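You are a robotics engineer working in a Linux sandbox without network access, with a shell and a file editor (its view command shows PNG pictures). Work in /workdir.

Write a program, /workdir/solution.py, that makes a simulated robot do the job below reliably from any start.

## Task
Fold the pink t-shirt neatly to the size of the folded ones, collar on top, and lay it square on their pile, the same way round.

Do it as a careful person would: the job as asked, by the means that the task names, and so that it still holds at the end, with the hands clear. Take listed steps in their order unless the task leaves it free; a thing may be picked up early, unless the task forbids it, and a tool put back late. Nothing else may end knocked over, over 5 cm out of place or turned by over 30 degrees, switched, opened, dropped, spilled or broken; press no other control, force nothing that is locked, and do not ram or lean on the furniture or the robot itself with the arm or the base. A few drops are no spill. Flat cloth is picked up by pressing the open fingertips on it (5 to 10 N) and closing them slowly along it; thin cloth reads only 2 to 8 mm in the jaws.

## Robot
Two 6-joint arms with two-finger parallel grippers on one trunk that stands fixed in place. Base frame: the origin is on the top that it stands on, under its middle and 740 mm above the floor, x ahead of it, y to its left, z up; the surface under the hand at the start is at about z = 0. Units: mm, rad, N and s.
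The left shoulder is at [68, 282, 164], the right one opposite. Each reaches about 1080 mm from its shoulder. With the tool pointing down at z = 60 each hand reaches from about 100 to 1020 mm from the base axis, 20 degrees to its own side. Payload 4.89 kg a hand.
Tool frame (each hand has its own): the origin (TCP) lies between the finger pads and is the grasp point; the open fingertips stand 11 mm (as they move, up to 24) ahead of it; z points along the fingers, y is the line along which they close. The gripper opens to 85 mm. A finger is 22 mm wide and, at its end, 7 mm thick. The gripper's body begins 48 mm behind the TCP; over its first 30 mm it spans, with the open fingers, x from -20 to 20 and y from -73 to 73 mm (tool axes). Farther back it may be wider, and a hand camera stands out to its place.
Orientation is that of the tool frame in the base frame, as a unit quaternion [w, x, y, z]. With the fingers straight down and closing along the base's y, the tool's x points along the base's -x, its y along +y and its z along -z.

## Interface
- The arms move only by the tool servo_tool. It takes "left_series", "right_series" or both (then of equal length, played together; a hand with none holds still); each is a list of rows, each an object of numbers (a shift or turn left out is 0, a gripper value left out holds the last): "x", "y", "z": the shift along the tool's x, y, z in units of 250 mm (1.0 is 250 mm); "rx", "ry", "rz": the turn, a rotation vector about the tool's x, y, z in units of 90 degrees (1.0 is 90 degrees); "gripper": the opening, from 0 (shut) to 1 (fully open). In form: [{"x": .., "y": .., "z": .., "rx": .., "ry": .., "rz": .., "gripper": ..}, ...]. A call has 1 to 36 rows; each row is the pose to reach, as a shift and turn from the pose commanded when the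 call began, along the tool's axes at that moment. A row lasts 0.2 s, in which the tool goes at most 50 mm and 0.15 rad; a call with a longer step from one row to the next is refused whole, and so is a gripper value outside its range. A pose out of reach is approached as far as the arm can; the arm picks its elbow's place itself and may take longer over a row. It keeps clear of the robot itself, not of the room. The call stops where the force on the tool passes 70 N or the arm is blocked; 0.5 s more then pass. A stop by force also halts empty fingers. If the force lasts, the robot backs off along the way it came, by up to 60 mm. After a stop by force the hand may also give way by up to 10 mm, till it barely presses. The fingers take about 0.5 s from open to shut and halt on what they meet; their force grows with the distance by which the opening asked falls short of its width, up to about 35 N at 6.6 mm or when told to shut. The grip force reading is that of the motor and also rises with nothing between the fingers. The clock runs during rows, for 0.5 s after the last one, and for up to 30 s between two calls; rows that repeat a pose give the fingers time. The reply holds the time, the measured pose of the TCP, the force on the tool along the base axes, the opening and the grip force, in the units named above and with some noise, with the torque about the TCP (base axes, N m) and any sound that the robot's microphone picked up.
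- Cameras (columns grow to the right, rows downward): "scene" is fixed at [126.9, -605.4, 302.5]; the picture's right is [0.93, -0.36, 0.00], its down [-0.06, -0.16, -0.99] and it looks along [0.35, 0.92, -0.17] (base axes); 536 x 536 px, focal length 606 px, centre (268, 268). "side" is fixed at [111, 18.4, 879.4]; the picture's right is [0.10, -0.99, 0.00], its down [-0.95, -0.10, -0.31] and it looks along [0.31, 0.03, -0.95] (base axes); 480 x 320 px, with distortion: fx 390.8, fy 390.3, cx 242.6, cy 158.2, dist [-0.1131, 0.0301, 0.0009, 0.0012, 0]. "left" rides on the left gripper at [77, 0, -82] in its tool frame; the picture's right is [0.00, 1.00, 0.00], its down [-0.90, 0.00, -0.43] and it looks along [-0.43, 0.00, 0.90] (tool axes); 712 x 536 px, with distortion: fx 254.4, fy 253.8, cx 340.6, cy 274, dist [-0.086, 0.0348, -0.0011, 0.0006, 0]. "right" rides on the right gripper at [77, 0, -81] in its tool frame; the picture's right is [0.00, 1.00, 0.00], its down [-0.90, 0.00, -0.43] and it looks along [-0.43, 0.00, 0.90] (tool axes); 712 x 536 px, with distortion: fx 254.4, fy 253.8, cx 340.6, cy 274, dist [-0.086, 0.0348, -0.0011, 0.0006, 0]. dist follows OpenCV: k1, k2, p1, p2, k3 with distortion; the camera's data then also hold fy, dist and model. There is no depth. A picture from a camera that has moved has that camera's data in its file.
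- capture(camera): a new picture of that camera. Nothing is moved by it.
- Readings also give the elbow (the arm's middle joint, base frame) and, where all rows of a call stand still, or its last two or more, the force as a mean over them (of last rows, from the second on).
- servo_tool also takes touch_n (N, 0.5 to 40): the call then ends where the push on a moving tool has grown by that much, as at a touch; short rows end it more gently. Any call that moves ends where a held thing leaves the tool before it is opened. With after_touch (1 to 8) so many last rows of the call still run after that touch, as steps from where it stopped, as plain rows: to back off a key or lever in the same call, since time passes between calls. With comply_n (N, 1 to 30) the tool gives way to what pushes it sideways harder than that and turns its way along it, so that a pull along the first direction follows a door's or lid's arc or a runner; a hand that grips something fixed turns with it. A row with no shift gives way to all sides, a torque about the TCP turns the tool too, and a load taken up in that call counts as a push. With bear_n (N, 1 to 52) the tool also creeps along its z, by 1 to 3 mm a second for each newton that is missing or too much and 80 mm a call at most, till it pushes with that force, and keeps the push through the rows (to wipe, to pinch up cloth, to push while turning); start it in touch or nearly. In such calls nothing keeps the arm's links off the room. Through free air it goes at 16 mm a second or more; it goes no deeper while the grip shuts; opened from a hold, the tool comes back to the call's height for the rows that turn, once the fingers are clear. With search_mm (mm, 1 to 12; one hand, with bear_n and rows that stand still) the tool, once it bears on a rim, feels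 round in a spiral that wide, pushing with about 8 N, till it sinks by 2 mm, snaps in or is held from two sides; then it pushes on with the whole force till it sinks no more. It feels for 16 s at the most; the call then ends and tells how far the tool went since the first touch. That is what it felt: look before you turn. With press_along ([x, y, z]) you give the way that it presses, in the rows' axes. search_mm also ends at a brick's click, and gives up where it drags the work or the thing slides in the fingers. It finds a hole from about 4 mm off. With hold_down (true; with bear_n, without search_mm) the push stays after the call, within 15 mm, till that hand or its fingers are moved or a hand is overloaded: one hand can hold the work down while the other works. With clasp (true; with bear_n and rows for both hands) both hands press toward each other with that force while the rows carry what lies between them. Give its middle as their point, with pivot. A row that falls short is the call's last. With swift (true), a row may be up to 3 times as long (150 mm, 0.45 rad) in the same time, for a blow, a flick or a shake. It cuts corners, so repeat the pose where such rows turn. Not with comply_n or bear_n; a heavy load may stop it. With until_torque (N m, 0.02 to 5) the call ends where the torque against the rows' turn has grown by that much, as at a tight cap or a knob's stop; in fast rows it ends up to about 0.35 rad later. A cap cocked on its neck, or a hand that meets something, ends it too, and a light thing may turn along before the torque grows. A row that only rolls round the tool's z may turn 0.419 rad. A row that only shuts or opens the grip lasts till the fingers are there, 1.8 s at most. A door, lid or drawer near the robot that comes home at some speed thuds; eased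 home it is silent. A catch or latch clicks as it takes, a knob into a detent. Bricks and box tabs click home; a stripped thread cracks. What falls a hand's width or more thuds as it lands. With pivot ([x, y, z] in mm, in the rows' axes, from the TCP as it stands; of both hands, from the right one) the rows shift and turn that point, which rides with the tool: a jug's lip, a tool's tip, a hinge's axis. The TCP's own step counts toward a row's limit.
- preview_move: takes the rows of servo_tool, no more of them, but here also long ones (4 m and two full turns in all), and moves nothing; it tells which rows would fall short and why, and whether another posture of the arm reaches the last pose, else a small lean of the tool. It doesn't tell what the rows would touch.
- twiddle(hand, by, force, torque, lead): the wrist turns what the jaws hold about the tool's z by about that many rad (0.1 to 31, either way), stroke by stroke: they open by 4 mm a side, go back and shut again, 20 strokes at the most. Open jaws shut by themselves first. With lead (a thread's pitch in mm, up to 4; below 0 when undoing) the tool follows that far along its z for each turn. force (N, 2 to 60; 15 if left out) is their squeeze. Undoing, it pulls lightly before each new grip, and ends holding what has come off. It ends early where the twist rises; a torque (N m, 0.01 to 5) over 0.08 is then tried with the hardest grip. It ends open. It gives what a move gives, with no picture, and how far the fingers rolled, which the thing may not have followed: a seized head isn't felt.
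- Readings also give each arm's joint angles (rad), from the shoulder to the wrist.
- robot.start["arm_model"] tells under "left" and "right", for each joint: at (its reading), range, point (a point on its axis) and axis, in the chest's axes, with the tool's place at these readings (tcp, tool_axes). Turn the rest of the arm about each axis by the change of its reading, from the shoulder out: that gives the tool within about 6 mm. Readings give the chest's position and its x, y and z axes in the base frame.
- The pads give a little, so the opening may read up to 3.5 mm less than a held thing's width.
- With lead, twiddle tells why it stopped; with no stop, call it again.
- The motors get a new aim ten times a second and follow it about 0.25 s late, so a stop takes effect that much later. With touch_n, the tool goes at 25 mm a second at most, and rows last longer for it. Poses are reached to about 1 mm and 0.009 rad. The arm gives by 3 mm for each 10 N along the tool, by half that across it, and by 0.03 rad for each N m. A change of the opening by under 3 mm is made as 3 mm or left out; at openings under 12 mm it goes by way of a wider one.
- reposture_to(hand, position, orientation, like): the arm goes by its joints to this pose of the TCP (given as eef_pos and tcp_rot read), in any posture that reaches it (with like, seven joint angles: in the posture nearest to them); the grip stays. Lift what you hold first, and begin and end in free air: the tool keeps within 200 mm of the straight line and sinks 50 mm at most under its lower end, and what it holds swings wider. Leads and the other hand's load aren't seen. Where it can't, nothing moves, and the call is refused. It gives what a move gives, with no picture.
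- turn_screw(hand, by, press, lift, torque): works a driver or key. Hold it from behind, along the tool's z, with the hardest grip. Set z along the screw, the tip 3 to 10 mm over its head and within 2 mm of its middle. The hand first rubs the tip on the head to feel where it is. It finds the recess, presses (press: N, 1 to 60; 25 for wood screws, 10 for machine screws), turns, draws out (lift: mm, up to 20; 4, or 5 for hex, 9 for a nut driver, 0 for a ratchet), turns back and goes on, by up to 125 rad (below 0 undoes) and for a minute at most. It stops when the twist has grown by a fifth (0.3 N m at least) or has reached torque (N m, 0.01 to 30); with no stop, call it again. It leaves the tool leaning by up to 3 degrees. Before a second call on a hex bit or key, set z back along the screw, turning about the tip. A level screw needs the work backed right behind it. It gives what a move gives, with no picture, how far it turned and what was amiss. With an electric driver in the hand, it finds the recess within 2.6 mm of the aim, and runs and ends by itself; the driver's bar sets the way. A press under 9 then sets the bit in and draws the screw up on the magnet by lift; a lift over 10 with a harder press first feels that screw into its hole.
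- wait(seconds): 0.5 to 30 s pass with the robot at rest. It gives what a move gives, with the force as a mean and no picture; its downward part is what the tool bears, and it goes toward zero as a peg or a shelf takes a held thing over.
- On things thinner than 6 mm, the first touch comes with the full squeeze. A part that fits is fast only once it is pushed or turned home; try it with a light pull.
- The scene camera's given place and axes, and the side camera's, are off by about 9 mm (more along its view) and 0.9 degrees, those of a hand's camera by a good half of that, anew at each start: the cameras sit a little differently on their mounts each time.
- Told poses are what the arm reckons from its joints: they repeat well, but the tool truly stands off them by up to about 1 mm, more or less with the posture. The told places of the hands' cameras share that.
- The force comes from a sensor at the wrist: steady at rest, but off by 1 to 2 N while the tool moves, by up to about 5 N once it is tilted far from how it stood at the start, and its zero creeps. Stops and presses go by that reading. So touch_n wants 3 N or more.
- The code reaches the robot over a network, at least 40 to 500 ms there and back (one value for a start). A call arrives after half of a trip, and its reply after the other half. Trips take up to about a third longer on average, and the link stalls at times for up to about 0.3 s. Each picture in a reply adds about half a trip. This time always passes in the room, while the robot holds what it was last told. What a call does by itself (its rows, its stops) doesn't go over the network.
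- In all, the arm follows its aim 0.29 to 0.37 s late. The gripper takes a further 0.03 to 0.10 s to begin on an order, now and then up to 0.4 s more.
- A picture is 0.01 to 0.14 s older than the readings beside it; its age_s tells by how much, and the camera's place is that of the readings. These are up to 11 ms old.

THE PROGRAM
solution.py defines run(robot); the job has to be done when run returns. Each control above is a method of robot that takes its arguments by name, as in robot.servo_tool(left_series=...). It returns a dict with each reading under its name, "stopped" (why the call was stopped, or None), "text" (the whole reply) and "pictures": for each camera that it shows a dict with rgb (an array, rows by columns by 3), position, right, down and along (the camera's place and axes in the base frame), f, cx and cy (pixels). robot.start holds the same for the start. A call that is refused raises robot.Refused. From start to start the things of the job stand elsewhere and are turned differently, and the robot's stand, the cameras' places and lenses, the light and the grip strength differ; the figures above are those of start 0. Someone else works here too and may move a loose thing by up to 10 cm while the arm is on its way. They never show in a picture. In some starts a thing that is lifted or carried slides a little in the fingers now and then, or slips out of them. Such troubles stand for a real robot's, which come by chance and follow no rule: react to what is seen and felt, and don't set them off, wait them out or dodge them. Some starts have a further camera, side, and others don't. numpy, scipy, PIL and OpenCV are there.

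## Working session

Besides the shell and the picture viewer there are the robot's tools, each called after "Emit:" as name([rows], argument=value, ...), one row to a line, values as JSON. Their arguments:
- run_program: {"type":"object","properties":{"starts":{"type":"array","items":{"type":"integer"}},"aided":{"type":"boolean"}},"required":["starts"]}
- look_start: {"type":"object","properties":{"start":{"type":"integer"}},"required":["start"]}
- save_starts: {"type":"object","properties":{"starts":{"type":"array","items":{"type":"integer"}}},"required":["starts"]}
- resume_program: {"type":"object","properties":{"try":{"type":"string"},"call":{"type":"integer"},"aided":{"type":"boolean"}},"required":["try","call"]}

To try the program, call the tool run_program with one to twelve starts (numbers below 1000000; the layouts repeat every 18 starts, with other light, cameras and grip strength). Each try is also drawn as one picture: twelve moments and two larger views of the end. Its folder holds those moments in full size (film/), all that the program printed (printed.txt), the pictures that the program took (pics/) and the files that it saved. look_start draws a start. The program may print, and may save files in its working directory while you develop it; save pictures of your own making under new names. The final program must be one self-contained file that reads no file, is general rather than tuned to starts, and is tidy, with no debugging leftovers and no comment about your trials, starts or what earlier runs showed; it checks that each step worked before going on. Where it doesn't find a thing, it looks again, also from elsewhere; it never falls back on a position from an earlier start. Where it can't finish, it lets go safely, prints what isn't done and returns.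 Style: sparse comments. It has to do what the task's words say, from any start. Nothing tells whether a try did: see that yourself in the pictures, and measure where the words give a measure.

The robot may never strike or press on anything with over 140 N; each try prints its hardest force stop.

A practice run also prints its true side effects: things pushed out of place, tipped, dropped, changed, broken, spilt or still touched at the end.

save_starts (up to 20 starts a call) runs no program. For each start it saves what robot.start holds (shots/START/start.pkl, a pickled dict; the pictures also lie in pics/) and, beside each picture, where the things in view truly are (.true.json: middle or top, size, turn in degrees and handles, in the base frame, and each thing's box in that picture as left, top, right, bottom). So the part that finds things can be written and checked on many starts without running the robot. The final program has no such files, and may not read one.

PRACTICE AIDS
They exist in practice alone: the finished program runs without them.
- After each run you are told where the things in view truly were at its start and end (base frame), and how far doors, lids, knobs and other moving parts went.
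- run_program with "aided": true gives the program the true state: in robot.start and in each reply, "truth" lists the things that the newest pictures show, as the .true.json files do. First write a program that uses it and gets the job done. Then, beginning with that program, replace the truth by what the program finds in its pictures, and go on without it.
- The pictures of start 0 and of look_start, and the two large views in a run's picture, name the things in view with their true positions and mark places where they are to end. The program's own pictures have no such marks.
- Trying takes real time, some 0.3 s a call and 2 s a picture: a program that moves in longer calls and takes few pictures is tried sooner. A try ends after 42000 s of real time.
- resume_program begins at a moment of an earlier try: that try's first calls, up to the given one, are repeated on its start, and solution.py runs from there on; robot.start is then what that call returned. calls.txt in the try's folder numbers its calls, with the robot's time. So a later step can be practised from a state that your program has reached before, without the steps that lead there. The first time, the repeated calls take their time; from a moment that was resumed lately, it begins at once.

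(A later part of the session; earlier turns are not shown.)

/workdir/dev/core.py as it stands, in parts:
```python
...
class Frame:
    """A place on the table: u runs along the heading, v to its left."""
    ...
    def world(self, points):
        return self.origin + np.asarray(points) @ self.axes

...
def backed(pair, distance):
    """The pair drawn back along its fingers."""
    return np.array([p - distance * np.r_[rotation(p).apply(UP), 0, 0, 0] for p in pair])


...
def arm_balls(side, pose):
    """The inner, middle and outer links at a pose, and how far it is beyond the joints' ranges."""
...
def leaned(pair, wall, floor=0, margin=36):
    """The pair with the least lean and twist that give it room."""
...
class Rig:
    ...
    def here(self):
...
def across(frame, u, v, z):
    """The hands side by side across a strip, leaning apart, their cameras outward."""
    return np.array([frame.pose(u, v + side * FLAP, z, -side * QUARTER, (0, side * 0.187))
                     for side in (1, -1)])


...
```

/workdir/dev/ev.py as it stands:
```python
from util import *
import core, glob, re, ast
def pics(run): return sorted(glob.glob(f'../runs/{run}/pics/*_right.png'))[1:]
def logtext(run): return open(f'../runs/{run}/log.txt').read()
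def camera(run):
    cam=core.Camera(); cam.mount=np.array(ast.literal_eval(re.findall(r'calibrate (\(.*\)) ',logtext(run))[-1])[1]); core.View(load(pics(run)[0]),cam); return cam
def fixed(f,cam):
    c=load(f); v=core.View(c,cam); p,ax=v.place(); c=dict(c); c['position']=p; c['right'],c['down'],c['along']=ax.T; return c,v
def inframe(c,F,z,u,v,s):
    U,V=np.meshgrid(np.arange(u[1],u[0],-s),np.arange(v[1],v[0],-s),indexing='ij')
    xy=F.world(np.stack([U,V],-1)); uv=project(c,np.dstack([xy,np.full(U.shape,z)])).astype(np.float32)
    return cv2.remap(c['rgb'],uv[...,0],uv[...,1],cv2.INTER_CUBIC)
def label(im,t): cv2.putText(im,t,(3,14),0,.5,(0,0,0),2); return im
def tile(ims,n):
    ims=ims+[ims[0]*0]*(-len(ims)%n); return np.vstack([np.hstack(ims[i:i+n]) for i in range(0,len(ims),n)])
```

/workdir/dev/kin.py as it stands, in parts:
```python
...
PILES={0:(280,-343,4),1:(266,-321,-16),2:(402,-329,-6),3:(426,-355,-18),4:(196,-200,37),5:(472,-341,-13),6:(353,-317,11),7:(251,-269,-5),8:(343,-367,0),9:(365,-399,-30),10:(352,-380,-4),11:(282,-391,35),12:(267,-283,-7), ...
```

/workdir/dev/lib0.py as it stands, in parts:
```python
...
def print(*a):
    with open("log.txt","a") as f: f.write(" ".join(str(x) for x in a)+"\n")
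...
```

View /workdir/view/a.png

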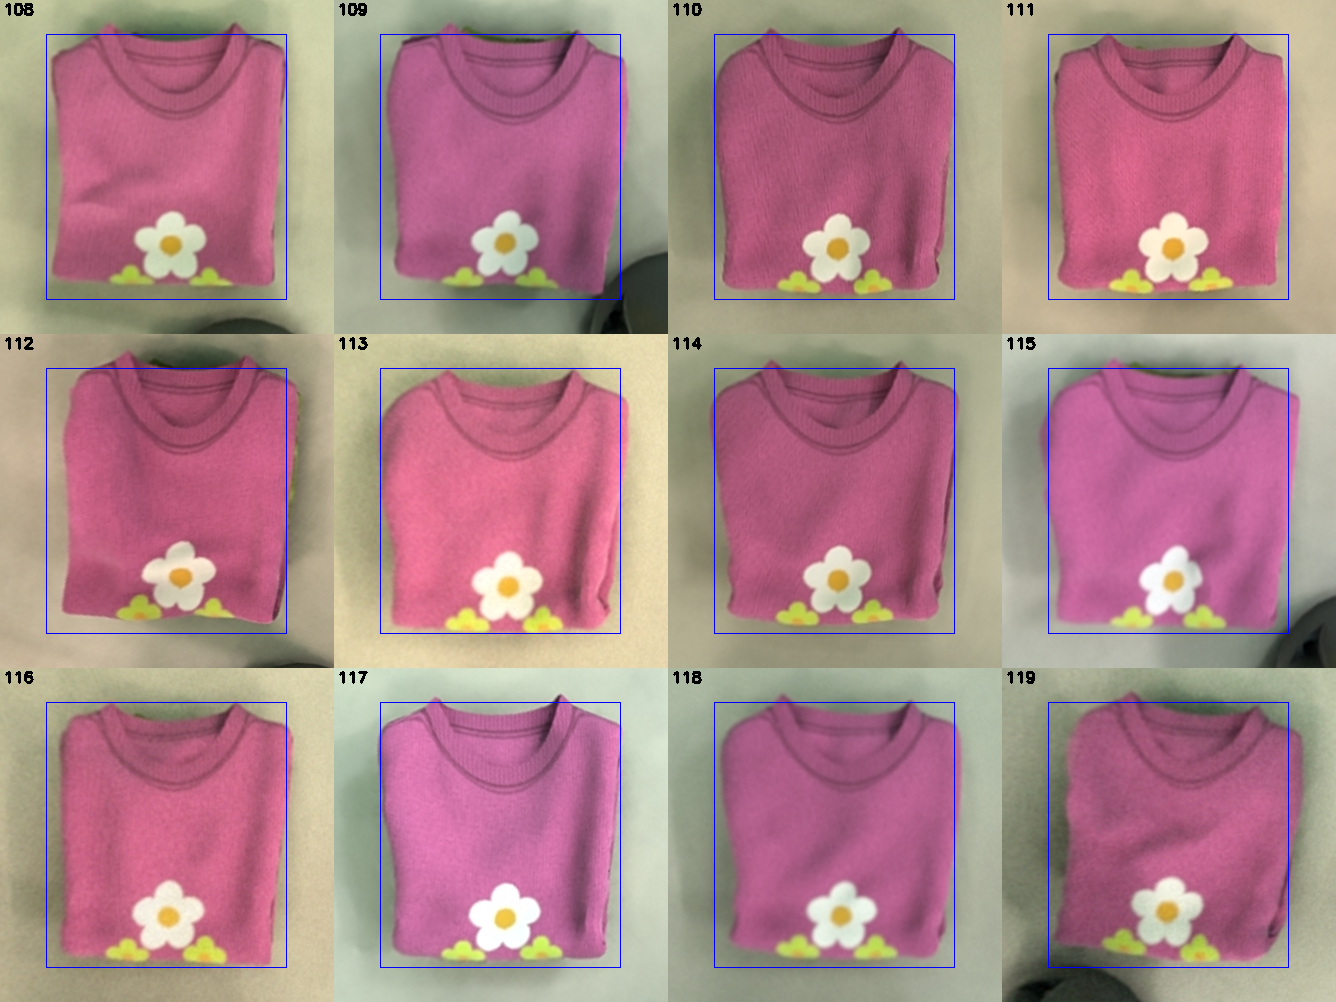

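View /workdir/runs/015_start119/film.png

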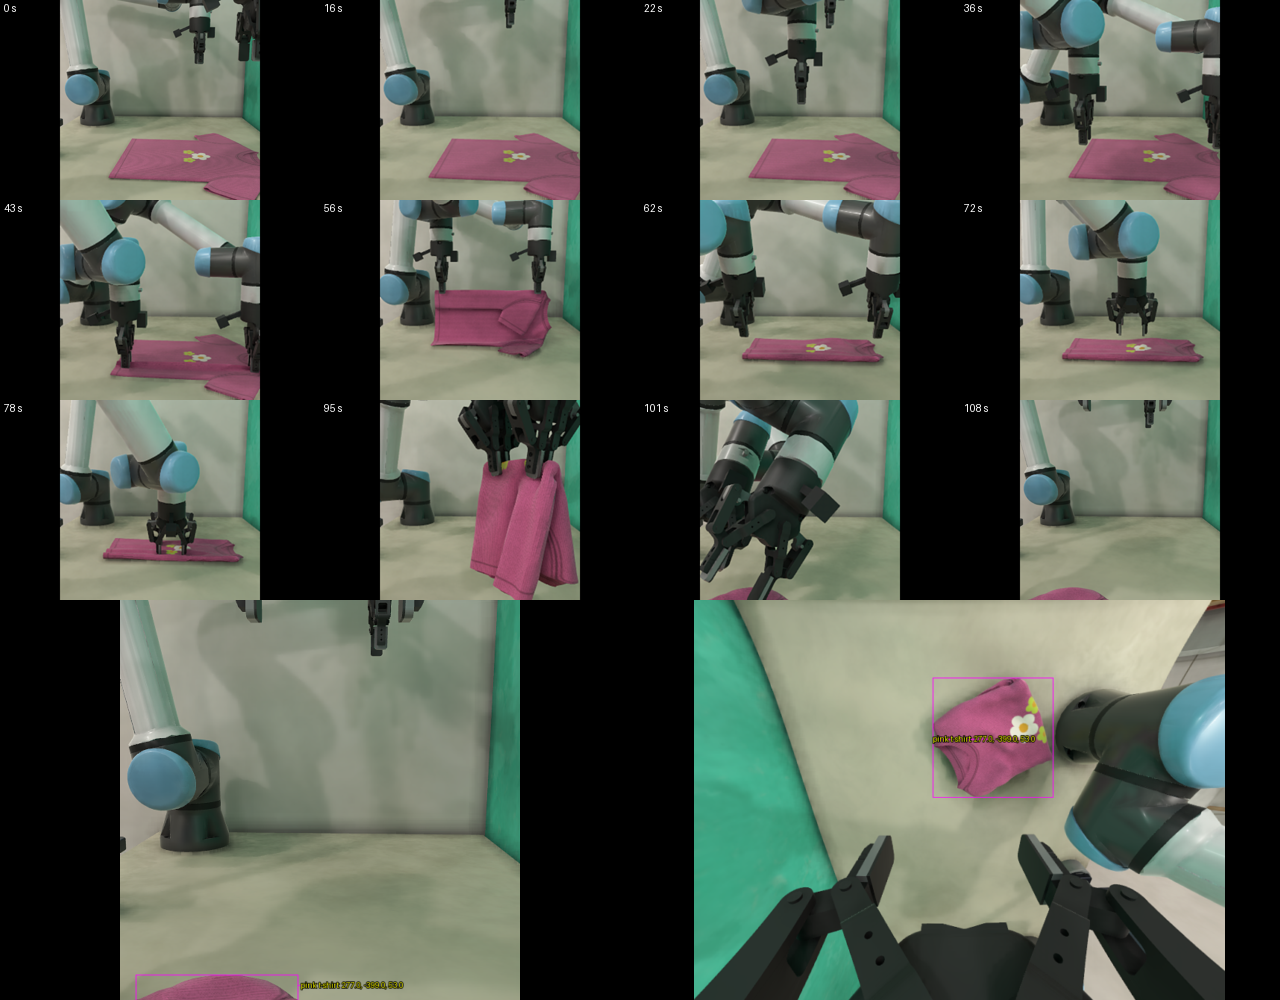

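Emit:
run_program(starts=[120,121,122,123,124,125,1001,2002,3011,40013,500006,777779])

```text
start 120: the program ran to its end; ended at 99 s after 52 calls; force stops 0; side effects: none; picture: runs/016_start120/film.png
truly, at the start (base frame, mm): pink t-shirt middle [413.0, 62.0, 2.0], its own corners (two of the hem, then the upper outer ends) [[175.0, 151.0, 2.0], [258.0, -139.0, 3.0], [574.0, -131.0, 3.0], [447.0, 311.0, 3.0]], the middle of its top edge [587.0, 112.0, 2.0], 100% lying open; folded t-shirt middle [267.0, -283.0, 30.0], turned -97.0 degrees; folded t-shirt middle [271.0, -291.0, 10.0], turned -99.0 degrees
truly, at the end (base frame, mm): pink t-shirt middle [263.0, -286.0, 53.0], its own corners (two of the hem, then the upper outer ends) [[367.0, -268.0, 50.0], [343.0, -343.0, 54.0], [307.0, -254.0, 54.0], [306.0, -316.0, 49.0]], the middle of its top edge [359.0, -304.0, 51.0], 29% lying open; folded t-shirt middle [267.0, -283.0, 30.0], turned -97.0 degrees; folded t-shirt middle [271.0, -291.0, 10.0], turned -99.0 degrees
Done: edges within 12 mm and size within 12 mm of the pile's

start 121: the program ran to its end; ended at 110 s after 52 calls; force stops 0; side effects: none; picture: runs/016_start121/film.png
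truly, at the start (base frame, mm): pink t-shirt middle [315.0, 98.0, 2.0], its own corners (two of the hem, then the upper outer ends) [[162.0, 300.0, 2.0], [77.0, 11.0, 2.0], [347.0, -152.0, 3.0], [477.0, 290.0, 3.0]], the middle of its top edge [488.0, 47.0, 2.0], 100% lying open
truly, at the end (base frame, mm): pink t-shirt middle [255.0, -239.0, 54.0], its own corners (two of the hem, then the upper outer ends) [[363.0, -214.0, 47.0], [317.0, -315.0, 47.0], [309.0, -239.0, 51.0], [313.0, -240.0, 49.0]], the middle of its top edge [341.0, -282.0, 42.0], 30% lying open; folded t-shirt middle [258.0, -242.0, 30.0], turned -112.0 degrees; folded t-shirt middle [258.0, -251.0, 10.0], turned -114.0 degrees
Done: edges within 10 mm and size within 15 mm of the pile's

start 122: the program ran to its end; ended at 114 s after 52 calls; force stops 0; side effects: none; picture: runs/016_start122/film.png
truly, at the start (base frame, mm): pink t-shirt middle [414.0, 55.0, 2.0], its own corners (two of the hem, then the upper outer ends) [[162.0, 89.0, 2.0], [306.0, -175.0, 2.0], [613.0, -98.0, 3.0], [393.0, 306.0, 3.0]], the middle of its top edge [572.0, 142.0, 2.0], 100% lying open; folded t-shirt middle [264.0, -293.0, 30.0], turned -84.0 degrees; folded t-shirt middle [271.0, -296.0, 10.0], turned -86.0 degrees
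truly, at the end (base frame, mm): pink t-shirt middle [262.0, -296.0, 54.0], its own corners (two of the hem, then the upper outer ends) [[346.0, -247.0, 46.0], [352.0, -325.0, 53.0], [304.0, -276.0, 63.0], [306.0, -268.0, 50.0]], the middle of its top edge [355.0, -286.0, 42.0], 28% lying open; folded t-shirt middle [263.0, -293.0, 30.0], turned -84.0 degrees; folded t-shirt middle [271.0, -296.0, 10.0], turned -86.0 degrees
Done: edges within 11 mm and size within 9 mm of the pile's

start 123: the program ran to its end; ended at 112 s after 52 calls; force stops 0; side effects: none; picture: runs/016_start123/film.png
truly, at the start (base frame, mm): pink t-shirt middle [347.0, 38.0, 2.0], its own corners (two of the hem, then the upper outer ends) [[141.0, 188.0, 2.0], [142.0, -113.0, 2.0], [448.0, -192.0, 3.0], [447.0, 268.0, 3.0]], the middle of its top edge [527.0, 39.0, 2.0], 100% lying open
truly, at the end (base frame, mm): pink t-shirt middle [306.0, -405.0, 54.0], its own corners (two of the hem, then the upper outer ends) [[395.0, -327.0, 46.0], [392.0, -461.0, 46.0], [355.0, -376.0, 63.0], [343.0, -429.0, 46.0]], the middle of its top edge [402.0, -405.0, 42.0], 28% lying open; folded t-shirt middle [310.0, -400.0, 30.0], turned -90.0 degrees; folded t-shirt middle [316.0, -407.0, 10.0], turned -92.0 degrees
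Done: edges within 10 mm and size within 15 mm of the pile's

start 124: the program ran to its end; ended at 126 s after 58 calls; force stops 0; side effects: none; picture: runs/016_start124/film.png
truly, at the start (base frame, mm): pink t-shirt middle [350.0, 109.0, 2.0], its own corners (two of the hem, then the upper outer ends) [[166.0, 285.0, 2.0], [127.0, -13.0, 2.0], [420.0, -132.0, 3.0], [480.0, 324.0, 3.0]], the middle of its top edge [528.0, 86.0, 2.0], 100% lying open; folded t-shirt middle [326.0, -349.0, 30.0], turned -75.0 degrees
truly, at the end (base frame, mm): pink t-shirt middle [323.0, -354.0, 53.0], its own corners (two of the hem, then the upper outer ends) [[404.0, -280.0, 46.0], [417.0, -381.0, 51.0], [368.0, -315.0, 52.0], [366.0, -372.0, 54.0]], the middle of its top edge [419.0, -337.0, 44.0], 29% lying open
Looking again: a hand fell short of its place
Not done: the shirt lies crumpled

start 125: the program ran to its end; ended at 103 s after 52 calls; force stops 0; side effects: none; picture: runs/016_start125/film.png
truly, at the start (base frame, mm): pink t-shirt middle [369.0, 83.0, 2.0], its own corners (two of the hem, then the upper outer ends) [[160.0, 229.0, 2.0], [168.0, -72.0, 3.0], [475.0, -144.0, 3.0], [464.0, 316.0, 3.0]], the middle of its top edge [549.0, 88.0, 2.0], 100% lying open; folded t-shirt middle [382.0, -413.0, 30.0], turned -54.0 degrees; folded t-shirt middle [389.0, -419.0, 10.0], turned -57.0 degrees
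truly, at the end (base frame, mm): pink t-shirt middle [378.0, -417.0, 55.0], its own corners (two of the hem, then the upper outer ends) [[422.0, -312.0, 49.0], [477.0, -402.0, 60.0], [385.0, -362.0, 62.0], [422.0, -400.0, 46.0]], the middle of its top edge [456.0, -360.0, 47.0], 28% lying open; folded t-shirt middle [382.0, -414.0, 30.0], turned -54.0 degrees; folded t-shirt middle [389.0, -419.0, 10.0], turned -57.0 degrees
Done: edges within 9 mm and size within 4 mm of the pile's

start 1001: the program ran to its end; ended at 102 s after 52 calls; force stops 0; side effects: none; picture: runs/016_start1001/film.png
truly, at the start (base frame, mm): pink t-shirt middle [449.0, 14.0, 2.0], its own corners (two of the hem, then the upper outer ends) [[251.0, 174.0, 2.0], [237.0, -127.0, 2.0], [539.0, -221.0, 3.0], [560.0, 239.0, 3.0]], the middle of its top edge [629.0, 6.0, 2.0], 100% lying open; folded t-shirt middle [282.0, -391.0, 30.0], turned -55.0 degrees; folded t-shirt middle [289.0, -396.0, 10.0], turned -58.0 degrees
truly, at the end (base frame, mm): pink t-shirt middle [282.0, -400.0, 53.0], its own corners (two of the hem, then the upper outer ends) [[325.0, -296.0, 46.0], [388.0, -389.0, 51.0], [306.0, -357.0, 64.0], [314.0, -390.0, 46.0]], the middle of its top edge [370.0, -356.0, 42.0], 28% lying open; folded t-shirt middle [282.0, -391.0, 30.0], turned -55.0 degrees; folded t-shirt middle [289.0, -396.0, 10.0], turned -58.0 degrees
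Done: edges within 17 mm and size within 12 mm of the pile's

start 2002: the program ran to its end; ended at 117 s after 52 calls; force stops 0; side effects: none; picture: runs/016_start2002/film.png
truly, at the start (base frame, mm): pink t-shirt middle [426.0, 107.0, 2.0], its own corners (two of the hem, then the upper outer ends) [[197.0, 218.0, 2.0], [251.0, -78.0, 2.0], [566.0, -101.0, 3.0], [483.0, 351.0, 3.0]], the middle of its top edge [603.0, 139.0, 2.0], 100% lying open
truly, at the end (base frame, mm): pink t-shirt middle [191.0, -202.0, 54.0], its own corners (two of the hem, then the upper outer ends) [[179.0, -81.0, 36.0], [299.0, -200.0, 46.0], [219.0, -146.0, 58.0], [238.0, -198.0, 46.0]], the middle of its top edge [269.0, -138.0, 42.0], 30% lying open; folded t-shirt middle [196.0, -200.0, 30.0], turned -53.0 degrees; folded t-shirt middle [203.0, -206.0, 10.0], turned -56.0 degrees
Done: edges within 13 mm and size within 21 mm of the pile's

start 3011: the program ran to its end; ended at 111 s after 52 calls; force stops 0; side effects: none; picture: runs/016_start3011/film.png
truly, at the start (base frame, mm): pink t-shirt middle [423.0, 42.0, 2.0], its own corners (two of the hem, then the upper outer ends) [[218.0, 192.0, 2.0], [218.0, -109.0, 2.0], [524.0, -188.0, 3.0], [523.0, 272.0, 3.0]], the middle of its top edge [603.0, 42.0, 2.0], 100% lying open; folded t-shirt middle [472.0, -341.0, 30.0], turned -103.0 degrees; folded t-shirt middle [474.0, -349.0, 10.0], turned -105.0 degrees
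truly, at the end (base frame, mm): pink t-shirt middle [469.0, -340.0, 54.0], its own corners (two of the hem, then the upper outer ends) [[571.0, -327.0, 48.0], [544.0, -398.0, 55.0], [522.0, -321.0, 56.0], [517.0, -361.0, 51.0]], the middle of its top edge [563.0, -361.0, 51.0], 28% lying open; folded t-shirt middle [472.0, -341.0, 30.0], turned -103.0 degrees; folded t-shirt middle [474.0, -349.0, 10.0], turned -105.0 degrees
Done: edges within 9 mm and size within 13 mm of the pile's

start 40013: the program ran to its end; ended at 109 s after 52 calls; force stops 0; side effects: none; picture: runs/016_start40013/film.png
truly, at the start (base frame, mm): pink t-shirt middle [369.0, 83.0, 2.0], its own corners (two of the hem, then the upper outer ends) [[160.0, 229.0, 2.0], [168.0, -72.0, 3.0], [475.0, -144.0, 3.0], [464.0, 316.0, 3.0]], the middle of its top edge [549.0, 88.0, 2.0], 100% lying open; folded t-shirt middle [382.0, -413.0, 30.0], turned -54.0 degrees; folded t-shirt middle [389.0, -419.0, 10.0], turned -57.0 degrees
truly, at the end (base frame, mm): pink t-shirt middle [379.0, -418.0, 55.0], its own corners (two of the hem, then the upper outer ends) [[430.0, -320.0, 47.0], [469.0, -402.0, 56.0], [404.0, -365.0, 58.0], [398.0, -370.0, 53.0]], the middle of its top edge [457.0, -363.0, 45.0], 28% lying open; folded t-shirt middle [382.0, -414.0, 30.0], turned -54.0 degrees; folded t-shirt middle [389.0, -419.0, 10.0], turned -57.0 degrees
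Done: edges within 8 mm and size within 2 mm of the pile's

start 500006: the program ran to its end; ended at 102 s after 52 calls; force stops 0; side effects: none; picture: runs/016_start500006/film.png
truly, at the start (base frame, mm): pink t-shirt middle [366.0, 58.0, 2.0], its own corners (two of the hem, then the upper outer ends) [[140.0, 176.0, 2.0], [186.0, -122.0, 2.0], [500.0, -154.0, 3.0], [431.0, 300.0, 3.0]], the middle of its top edge [544.0, 85.0, 2.0], 100% lying open; folded t-shirt middle [402.0, -329.0, 30.0], turned -96.0 degrees; folded t-shirt middle [406.0, -337.0, 10.0], turned -99.0 degrees
truly, at the end (base frame, mm): pink t-shirt middle [400.0, -331.0, 55.0], its own corners (two of the hem, then the upper outer ends) [[465.0, -277.0, 58.0], [482.0, -380.0, 47.0], [452.0, -318.0, 55.0], [456.0, -324.0, 49.0]], the middle of its top edge [496.0, -349.0, 42.0], 29% lying open; folded t-shirt middle [402.0, -329.0, 30.0], turned -96.0 degrees; folded t-shirt middle [406.0, -337.0, 10.0], turned -99.0 degrees
Done: edges within 15 mm and size within 18 mm of the pile's

start 777779: the program ran to its end; ended at 102 s after 52 calls; force stops 0; side effects: none; picture: runs/016_start777779/film.png
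truly, at the start (base frame, mm): pink t-shirt middle [369.0, 83.0, 2.0], its own corners (two of the hem, then the upper outer ends) [[160.0, 229.0, 2.0], [168.0, -72.0, 3.0], [475.0, -144.0, 3.0], [464.0, 316.0, 3.0]], the middle of its top edge [549.0, 88.0, 2.0], 100% lying open; folded t-shirt middle [382.0, -413.0, 30.0], turned -54.0 degrees; folded t-shirt middle [389.0, -419.0, 10.0], turned -57.0 degrees
truly, at the end (base frame, mm): pink t-shirt middle [378.0, -414.0, 54.0], its own corners (two of the hem, then the upper outer ends) [[424.0, -310.0, 44.0], [475.0, -407.0, 56.0], [393.0, -354.0, 63.0], [414.0, -401.0, 50.0]], the middle of its top edge [452.0, -356.0, 42.0], 28% lying open; folded t-shirt middle [382.0, -414.0, 30.0], turned -54.0 degrees; folded t-shirt middle [389.0, -419.0, 10.0], turned -57.0 degrees
Done: edges within 6 mm and size within 2 mm of the pile's
```

```bash
cd /workdir/dev; python res2.py 016; tail -22 ../runs/016_start124/calls.txt; tail -16 ../runs/016_start123/calls.txt
```

```text
120 True 11 u -95 110 v -96 86 L 205 W 182 out (7, 3) fill 0.76 turn -2.9
121 True 11 u -94 105 v -96 94 L 199 W 190 out (4, 6) fill 0.78 turn -0.5
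122 True 11 u -92 104 v -99 83 L 197 W 182 out (11, 2) fill 0.78 turn -3.9
123 True 11 u -90 105 v -96 92 L 195 W 188 out (6, 10) fill 0.76 turn -1.0
124 True 12 u -91 107 v -94 95 L 198 W 189 out (2, 3) fill 0.79 turn -1.8
125 True 11 u -91 103 v -86 85 L 194 W 171 out (1, 5) fill 0.8 turn 0.2
1001 True 11 u -91 109 v -104 82 L 200 W 186 out (8, 6) fill 0.74 turn -4.6
2002 True 11 u -93 109 v -96 97 L 202 W 193 out (8, 10) fill 0.75 turn -1.0
3011 True 11 u -93 102 v -91 96 L 195 W 187 out (6, 9) fill 0.77 turn 1.4
40013 True 11 u -92 101 v -96 80 L 193 W 176 out (7, 1) fill 0.78 turn -2.1
500006 True 11 u -91 103 v -102 91 L 194 W 192 out (7, 6) fill 0.77 turn -1.0
777779 True 11 u -91 99 v -88 88 L 190 W 176 out (6, 2) fill 0.79 turn -0.2
37 76.0 s preview_move
38 77.4 s servo_tool
39 77.6 s capture
40 79.2 s servo_tool
41 80.9 s servo_tool
42 83.7 s servo_tool
43 90.0 s servo_tool
44 91.4 s servo_tool
45 93.8 s servo_tool
46 97.7 s servo_tool
47 97.9 s capture
48 101.7 s servo_tool
49 102.7 s servo_tool
50 110.7 s servo_tool
51 112.5 s servo_tool
52 115.0 s servo_tool
53 115.2 s preview_move
54 120.1 s servo_tool
55 120.3 s capture
56 120.7 s preview_move
57 125.4 s servo_tool
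58 125.6 s capture
37 76.1 s preview_move
38 77.6 s servo_tool
39 77.8 s capture
40 79.6 s servo_tool
41 81.2 s servo_tool
42 84.0 s servo_tool
43 90.4 s servo_tool
44 91.8 s servo_tool
45 94.2 s servo_tool
46 98.7 s servo_tool
47 98.9 s capture
48 102.7 s servo_tool
49 105.1 s servo_tool
50 105.4 s preview_move
51 111.7 s servo_tool
52 111.9 s capture
```

View /workdir/view/a.png

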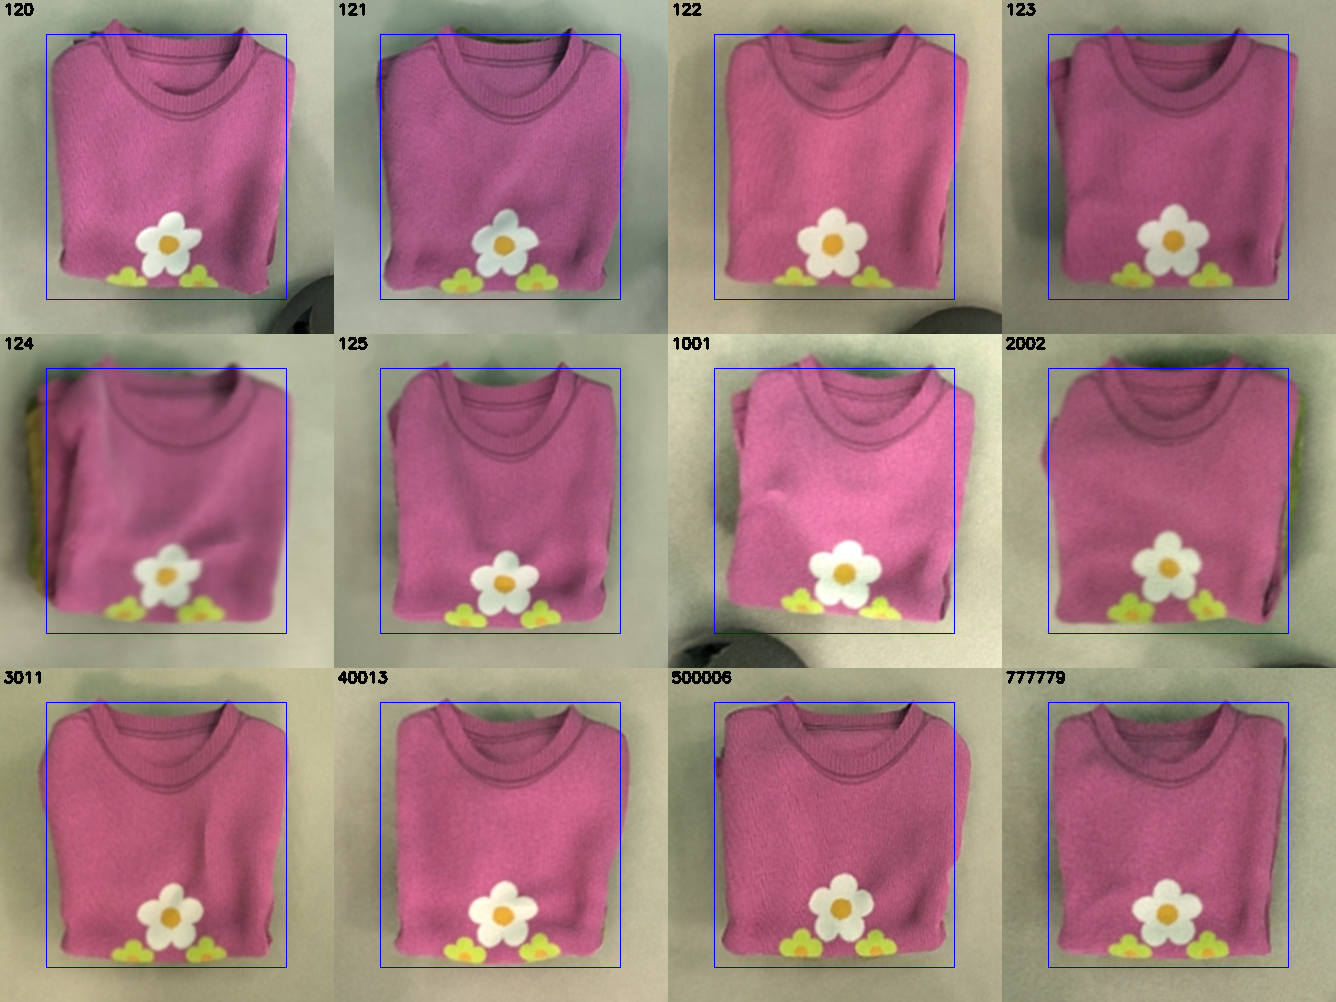

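View /workdir/runs/016_start124/film.png

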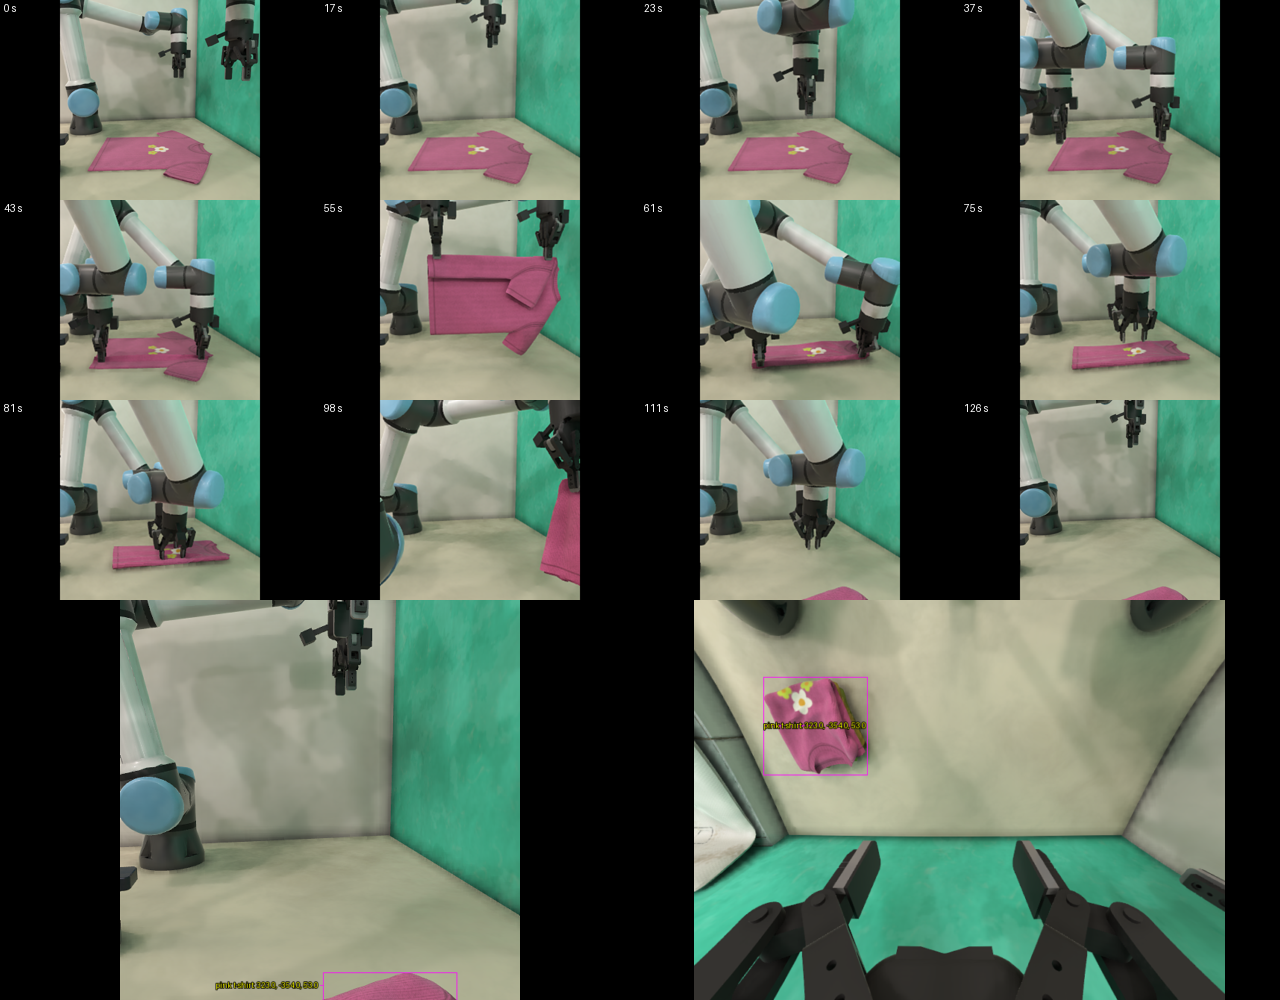

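```bash
cd /workdir/dev; cp core.py core_016.py; cat > ../solution.py <<'E'
def run(robot):
    print(robot.start["text"]); print(repr(robot.start["stopped"]))
E
```

```text
(no output)
```

Emit:
resume_program(try="016_start124", call=49)

```text
start 124: the program ran to its end; ended at 103 s after 0 calls; force stops 0; side effects: child tee is still touched; picture: runs/017_start124/film.png
truly, at the start (base frame, mm): pink t-shirt middle [350.0, 109.0, 2.0], its own corners (two of the hem, then the upper outer ends) [[166.0, 285.0, 2.0], [127.0, -13.0, 2.0], [420.0, -132.0, 3.0], [480.0, 324.0, 3.0]], the middle of its top edge [528.0, 86.0, 2.0], 100% lying open; folded t-shirt middle [326.0, -349.0, 30.0], turned -75.0 degrees
truly, at the end (base frame, mm): pink t-shirt middle [323.0, -354.0, 53.0], its own corners (two of the hem, then the upper outer ends) [[404.0, -280.0, 47.0], [417.0, -380.0, 52.0], [368.0, -315.0, 52.0], [366.0, -371.0, 55.0]], the middle of its top edge [416.0, -336.0, 45.0], 27% lying open; folded t-shirt middle [326.0, -349.0, 30.0], turned -75.0 degrees; folded t-shirt middle [334.0, -350.0, 10.0], turned -78.0 degrees
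t: 102.7
left_eef_pos: [251.7, -318.5, 79.2]
left_tcp_rot: [0.07, 0.599, 0.784, -0.144]
left_contact_force: [0.4, 0.5, 0.2]
left_ft_torque: [-0.13, 0.09, 0.03]
left_grip_width: 19.6
left_grasp_force: 0.2
left_joint angles: [1.075, 0.654, 0.0, 1.503, 2.407, 1.367, -0.204]
left_elbow: [176.9, 188.8, 500.8]
left hand out of reach, approached as far as the arm can: row 1 (row 1: the arm would meet the other arm; short by 4.0 mm and 0.0 rad)
right_eef_pos: [277.5, -404.9, 78.4]
right_tcp_rot: [0.134, 0.783, -0.598, -0.109]
right_contact_force: [0.8, 0.8, 0.9]
right_ft_torque: [-0.06, 0.03, 0.02]
right_grip_width: 20.4
right_grasp_force: 0.5
right_joint angles: [-0.349, -0.354, 0.0, 2.545, 1.899, 1.759, -2.157]
right_elbow: [-75.9, -362.9, 563.0]
left joints allow a turn about the tool's z of: [2.793, -0.524]
right joints allow a turn about the tool's z of: [5.061, -0.873]
chest position: [0.0, 0.2, 163.9]
chest axes: [[1.0, 0.0, 0.0], [0.0, 1.0, 0.0], [0.0, 0.0, 1.0]]
None
```

```bash
cd /workdir/dev; cp core.py ../solution.py; grep -h -A0 "^      " ../runs/01[0-4]_*/log.txt | cut -c1-220 | sed 's/[0-9.]\+/N/g' | sort | uniq -c | sort -rn | head -20
```

```text
     31 --
     12          ~~~^^^^^^^^^^^^
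      7             ~~~~~~~~~~~^^^^^^^^^
      7                        ~~~~~~~~~~~~^^^^^^^^^^^^^^^^^^^^^^^^^^^^^^^^^^^^^^^^^^^^^^^^^^^^^^^^^^^^^^^^^^^^^^^^^^^^^
      5          ~~~~~~~~~~~~~~~~~~~~~~~~~~~~~~~~~~~~~~~~~~~~~~~~~~~~~~~~~~~~~~~~~~~~~~~~~~~~~~~^^^
      1       ['stopped in row N (left hand): the held thing left the tool; the commanded pose is now the measured one']
```

```bash
cd /workdir/dev; cat kin.py | head -80; cat > gapchk.py <<'E'
import numpy as np, core
from core import *
from kin import PILES
def where(pair):
    arms=[arm_balls(s,p) for s,p in zip((1,-1),pair)]
    m=[np.vstack(a[1:3]) for a in arms]
    d=cdist(m[0][:,:3],m[1][:,:3])-m[0][:,3,None]-m[1][:,3]
    i,j=np.unravel_index(d.argmin(),d.shape)
    names=['elb']*4+['fore']*12+['w1']*5+['w2']*4+['body']*5+['cam']*2+['plug']*2+['neck']*7+['fing']*3
    return f"{d.min():.0f} {names[i]}{i}-{names[j]}{j}"
if __name__=="__main__":
  for k,(x,y,a) in PILES.items():
    F=Frame([x,y],np.radians(a)); F=Frame(F.world([-94,0]),F.heading); top=48; drop=188; wall=720
    over=across(F,189+70,2,top+drop+18); lying=across(F,27,2,top+15)
    h=leaned(over,wall,0,36); l=leaned(lying,wall,top+22,36)
    print(k,'hang',where(h),'| lying',where(l),np.round(l[:,3:]-lying[:,3:],2).tolist(),'| away',where(backed(l,90)))
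E
python gapchk.py
```

```text
import numpy as np
from scipy.spatial.transform import Rotation as Rot
def down(yaw=0.0): return Rot.from_euler("z",yaw)*Rot.from_quat([0,1,0,0])
def arm(h,p,R,flip=1):
    s=1 if h=="left" else -1
    B=np.array([60,420*s,164.]); M=R.as_matrix(); X,Y,Z=M.T
    W=p-242*Z; d=W-B; D=np.hypot(d[0],d[1])
    if D<135: return None
    phi=np.arctan2(d[1],d[0])+s*np.arcsin(134/D)
    e=np.array([np.cos(phi),np.sin(phi),0]); n=s*np.array([np.sin(phi),-np.cos(phi),0]); up=np.array([0,0,1.])
    a=s*np.cross(n,Z)*flip; a/=np.linalg.norm(a)
    P5=W-100*a; r=(P5-B)@e; z=P5[2]-164; L=np.hypot(r,z)
    if L>816 or L<120: return None
    el=np.arctan2(z,r)+np.arccos((425**2+L*L-392**2)/(850*L))
    E=B+425*(np.cos(el)*e+np.sin(el)*up)
    P4=P5-127*n; ua=(E-B)/425; fa=(P4-(E+7*n))/392
    caps={"base":(B-[0,0,164],B+[0,0,20],62),"sh":(B+38*n,B+158*n,60),"upper":(B+138*n,B+138*n+400*ua,50),
      "elbow":(E+27*n,E+147*n,55),"fore":(E+7*n+10*fa,P4,38),"w1":(P4-20*n,P5,40),"w2":(P5-10*a,W+10*a,40),
      "w3":(W-20*Z,p-95*Z,40),"cam":(p+77*X-82*Z,p+60*X-100*Z,22),"box":(p-35*X-125*Z,p-35*X-145*Z,22),
      "knuck":(p-60*Z-40*Y,p-60*Z+40*Y,20),"fing":(p-50*Z,p+12*Z,14)}
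    return dict(caps=caps,phi=phi,el=el,E=E,L=L)
def segd(p1,q1,p2,q2):
    d1=q1-p1; d2=q2-p2; r=p1-p2; a=d1@d1; e=d2@d2; f=d2@r; c=d1@r; b=d1@d2; den=a*e-b*b
    s=np.clip((b*f-c*e)/den,0,1) if den>1e-6 else 0
    t=(b*s+f)/e
    if t<0: t=0; s=np.clip(-c/a,0,1)
    elif t>1: t=1; s=np.clip((b-c)/a,0,1)
    return np.linalg.norm(p1+d1*s-p2-d2*t)
def cd(a,b): return segd(a[0],a[1],b[0],b[1])-a[2]-b[2]
def selfc(A):
    c=A["caps"]
    return min((cd(c[i],c[j]),i,j) for i in ("base","sh","upper") for j in ("w1","w2","w3","cam","box","knuck","fing"))
def cross(A,B):
    return min((cd(a,b),i,j) for i,a in A["caps"].items() for j,b in B["caps"].items())
def extent(A,ax,sg=1):
    return max((max(sg*c[0][ax],sg*c[1][ax])+c[2],k) for k,c in A["caps"].items() if k!="base")
PILES={0:(280,-343,4),1:(266,-321,-16),2:(402,-329,-6),3:(426,-355,-18),4:(196,-200,37),5:(472,-341,-13),6:(353,-317,11),7:(251,-269,-5),8:(343,-367,0),9:(365,-399,-30),10:(352,-380,-4),11:(282,-391,35),12:(267,-283,-7),13:(258,-242,-22),14:(264,-293,6),15:(310,-401,0),16:(326,-349,15),17:(382,-413,36)}
0 hang 25 plug32-plug32 | lying 20 plug32-plug33 [[0.02, 0.35, 0.38], [0.0, 0.09, 0.46]] | away 53 plug32-plug33
1 hang 25 plug32-plug32 | lying 20 neck34-plug32 [[0.01, 0.08, 0.19], [0.01, 0.46, 0.28]] | away 51 neck34-plug32
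2 hang 32 plug32-plug32 | lying 25 plug32-plug32 [[0.0, 0.0, 0.0], [0.0, 0.0, 0.0]] | away 58 plug32-plug32
3 hang 60 plug32-plug32 | lying 25 plug32-plug32 [[0.0, 0.0, 0.0], [0.0, 0.0, 0.0]] | away 58 plug32-plug32
4 hang 25 plug32-plug32 | lying 21 plug32-plug32 [[0.0, 0.13, 0.33], [0.01, -0.12, 0.27]] | away 53 plug32-plug32
5 hang 59 plug32-plug32 | lying 25 plug32-plug32 [[0.0, 0.0, 0.0], [0.0, 0.0, 0.0]] | away 58 plug32-plug32
6 hang 25 plug32-plug32 | lying 31 plug32-plug32 [[-0.0, 0.07, 0.11], [0.01, 0.08, 0.07]] | away 68 plug32-plug32
7 hang 25 plug32-plug32 | lying 20 plug32-plug33 [[-0.0, 0.0, 0.24], [-0.0, 0.25, 0.32]] | away 50 plug32-plug32
8 hang 25 plug32-plug32 | lying 20 plug32-plug32 [[-0.0, 0.15, 0.12], [-0.0, 0.21, 0.16]] | away 50 plug32-plug32
9 hang 62 fing41-fing41 | lying 20 plug32-plug32 [[-0.0, -0.0, 0.01], [-0.0, 0.08, 0.0]] | away 51 plug32-plug32
10 hang 35 plug32-plug32 | lying 20 plug32-plug32 [[0.01, 0.19, -0.0], [-0.0, 0.22, 0.03]] | away 51 plug32-plug32
11 hang 25 plug32-plug32 | lying 20 plug32-plug33 [[-0.11, 0.39, 0.59], [-0.01, 0.42, 0.64]] | away 47 plug32-plug32
12 hang 25 plug32-plug32 | lying 20 plug32-plug32 [[-0.0, -0.04, 0.16], [-0.01, 0.27, 0.27]] | away 51 plug32-plug32
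13 hang 25 plug32-plug32 | lying 25 plug32-plug32 [[-0.0, 0.04, 0.17], [0.02, 0.18, 0.14]] | away 58 plug32-plug32
14 hang 25 plug32-plug32 | lying 20 plug32-plug33 [[-0.0, 0.21, 0.35], [0.0, 0.16, 0.37]] | away 51 plug32-plug33
15 hang 29 plug32-plug32 | lying 20 plug32-plug33 [[-0.0, 0.36, 0.28], [0.0, 0.42, 0.31]] | away 50 plug32-plug32
16 hang 25 plug32-plug32 | lying 20 plug32-plug32 [[0.0, 0.15, 0.12], [-0.0, 0.33, 0.25]] | away 48 w224-w221
17 hang 25 plug32-plug32 | lying 20 w224-w221 [[0.01, 0.11, 0.1], [-0.0, 0.21, 0.07]] | away 60 w224-w221
```

```bash
cd /workdir/dev; cat > gap2.py <<'E'
from gapchk import *
import kin
class R: 
    start=dict(left_eef_pos=[251.7,-318.5,79.2],left_tcp_rot=[0.07,0.599,0.784,-0.144],right_eef_pos=[277.5,-404.9,78.4],right_tcp_rot=[0.134,0.783,-0.598,-0.109])
r=Rig(R); r.yaws=np.array([-1.3,1.8]); h=r.here(); print(h.round(2))
def table(pair,n=6):
    arms=[arm_balls(s,p) for s,p in zip((1,-1),pair)]
    m=[np.vstack(a[0:3]) for a in arms]
    names=np.array(['base']*7+['sh']*6+['upper']*14+['elb']*4+['fore']*12+['w1']*5+['w2']*4+['body']*5+['cam']*2+['plug']*2+['neck']*7+['fing']*3)
    d=cdist(m[0][:,:3],m[1][:,:3])-m[0][:,3,None]-m[1][:,3]
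    o=sorted((round(d[np.ix_(names==a,names==b)].min()),str(a)+'-'+str(b)) for a in set(names) for b in set(names))
    return o[:n]
print(table(h))
for k,(x,y,a) in PILES.items():
    F=Frame([x,y],np.radians(a)); F=Frame(F.world([-94,0]),F.heading); top=48; drop=188; wall=720
    l=leaned(across(F,27,2,top+15),wall,top+22,36)
    print(k,table(l,5))
E
python gap2.py
```

```text
[[ 2.5019e+02 -3.2594e+02  5.6430e+01 -1.3000e+00  6.0000e-02  3.2000e-01]
 [ 2.6956e+02 -4.0681e+02  5.5830e+01  1.8400e+00  3.4000e-01  8.0000e-02]]
[(21, 'plug-plug'), (22, 'w2-w2'), (24, 'w2-w1'), (30, 'neck-w2'), (31, 'neck-plug'), (32, 'body-sh')]
0 [(20, 'plug-plug'), (21, 'neck-plug'), (32, 'plug-neck'), (36, 'body-sh'), (36, 'neck-neck')]
1 [(20, 'neck-plug'), (22, 'plug-plug'), (30, 'plug-neck'), (31, 'body-plug'), (31, 'neck-neck')]
2 [(25, 'plug-plug'), (41, 'neck-plug'), (41, 'plug-neck'), (46, 'neck-neck'), (58, 'fing-fing')]
3 [(25, 'plug-plug'), (41, 'neck-plug'), (41, 'plug-neck'), (46, 'neck-neck'), (58, 'fing-fing')]
4 [(21, 'plug-plug'), (27, 'neck-plug'), (34, 'plug-neck'), (36, 'body-sh'), (37, 'neck-neck')]
5 [(25, 'plug-plug'), (41, 'neck-plug'), (41, 'plug-neck'), (46, 'neck-neck'), (58, 'fing-fing')]
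6 [(31, 'plug-plug'), (36, 'body-sh'), (45, 'neck-plug'), (47, 'plug-neck'), (51, 'neck-neck')]
7 [(20, 'plug-plug'), (24, 'neck-plug'), (33, 'plug-neck'), (36, 'neck-neck'), (43, 'body-plug')]
8 [(20, 'plug-plug'), (33, 'neck-plug'), (36, 'body-sh'), (37, 'plug-neck'), (42, 'neck-neck')]
9 [(20, 'plug-plug'), (36, 'neck-plug'), (36, 'plug-neck'), (42, 'neck-neck'), (58, 'body-sh')]
10 [(20, 'plug-plug'), (36, 'body-sh'), (36, 'neck-plug'), (37, 'plug-neck'), (43, 'neck-neck')]
11 [(20, 'plug-plug'), (27, 'neck-plug'), (35, 'cam-sh'), (36, 'plug-neck'), (36, 'w2-w1')]
12 [(20, 'plug-plug'), (23, 'neck-plug'), (30, 'plug-neck'), (33, 'neck-neck'), (41, 'body-plug')]
13 [(25, 'plug-plug'), (35, 'neck-plug'), (41, 'plug-neck'), (44, 'neck-neck'), (57, 'body-neck')]
14 [(20, 'plug-plug'), (28, 'neck-plug'), (36, 'body-sh'), (37, 'plug-neck'), (41, 'neck-neck')]
15 [(20, 'plug-plug'), (28, 'neck-plug'), (36, 'body-sh'), (37, 'plug-neck'), (41, 'neck-neck')]
16 [(20, 'plug-plug'), (23, 'w2-w2'), (25, 'w2-w1'), (31, 'neck-plug'), (31, 'neck-w2')]
17 [(20, 'w2-w2'), (27, 'w2-w1'), (30, 'neck-w2'), (37, 'cam-sh'), (37, 'neck-w1')]
```

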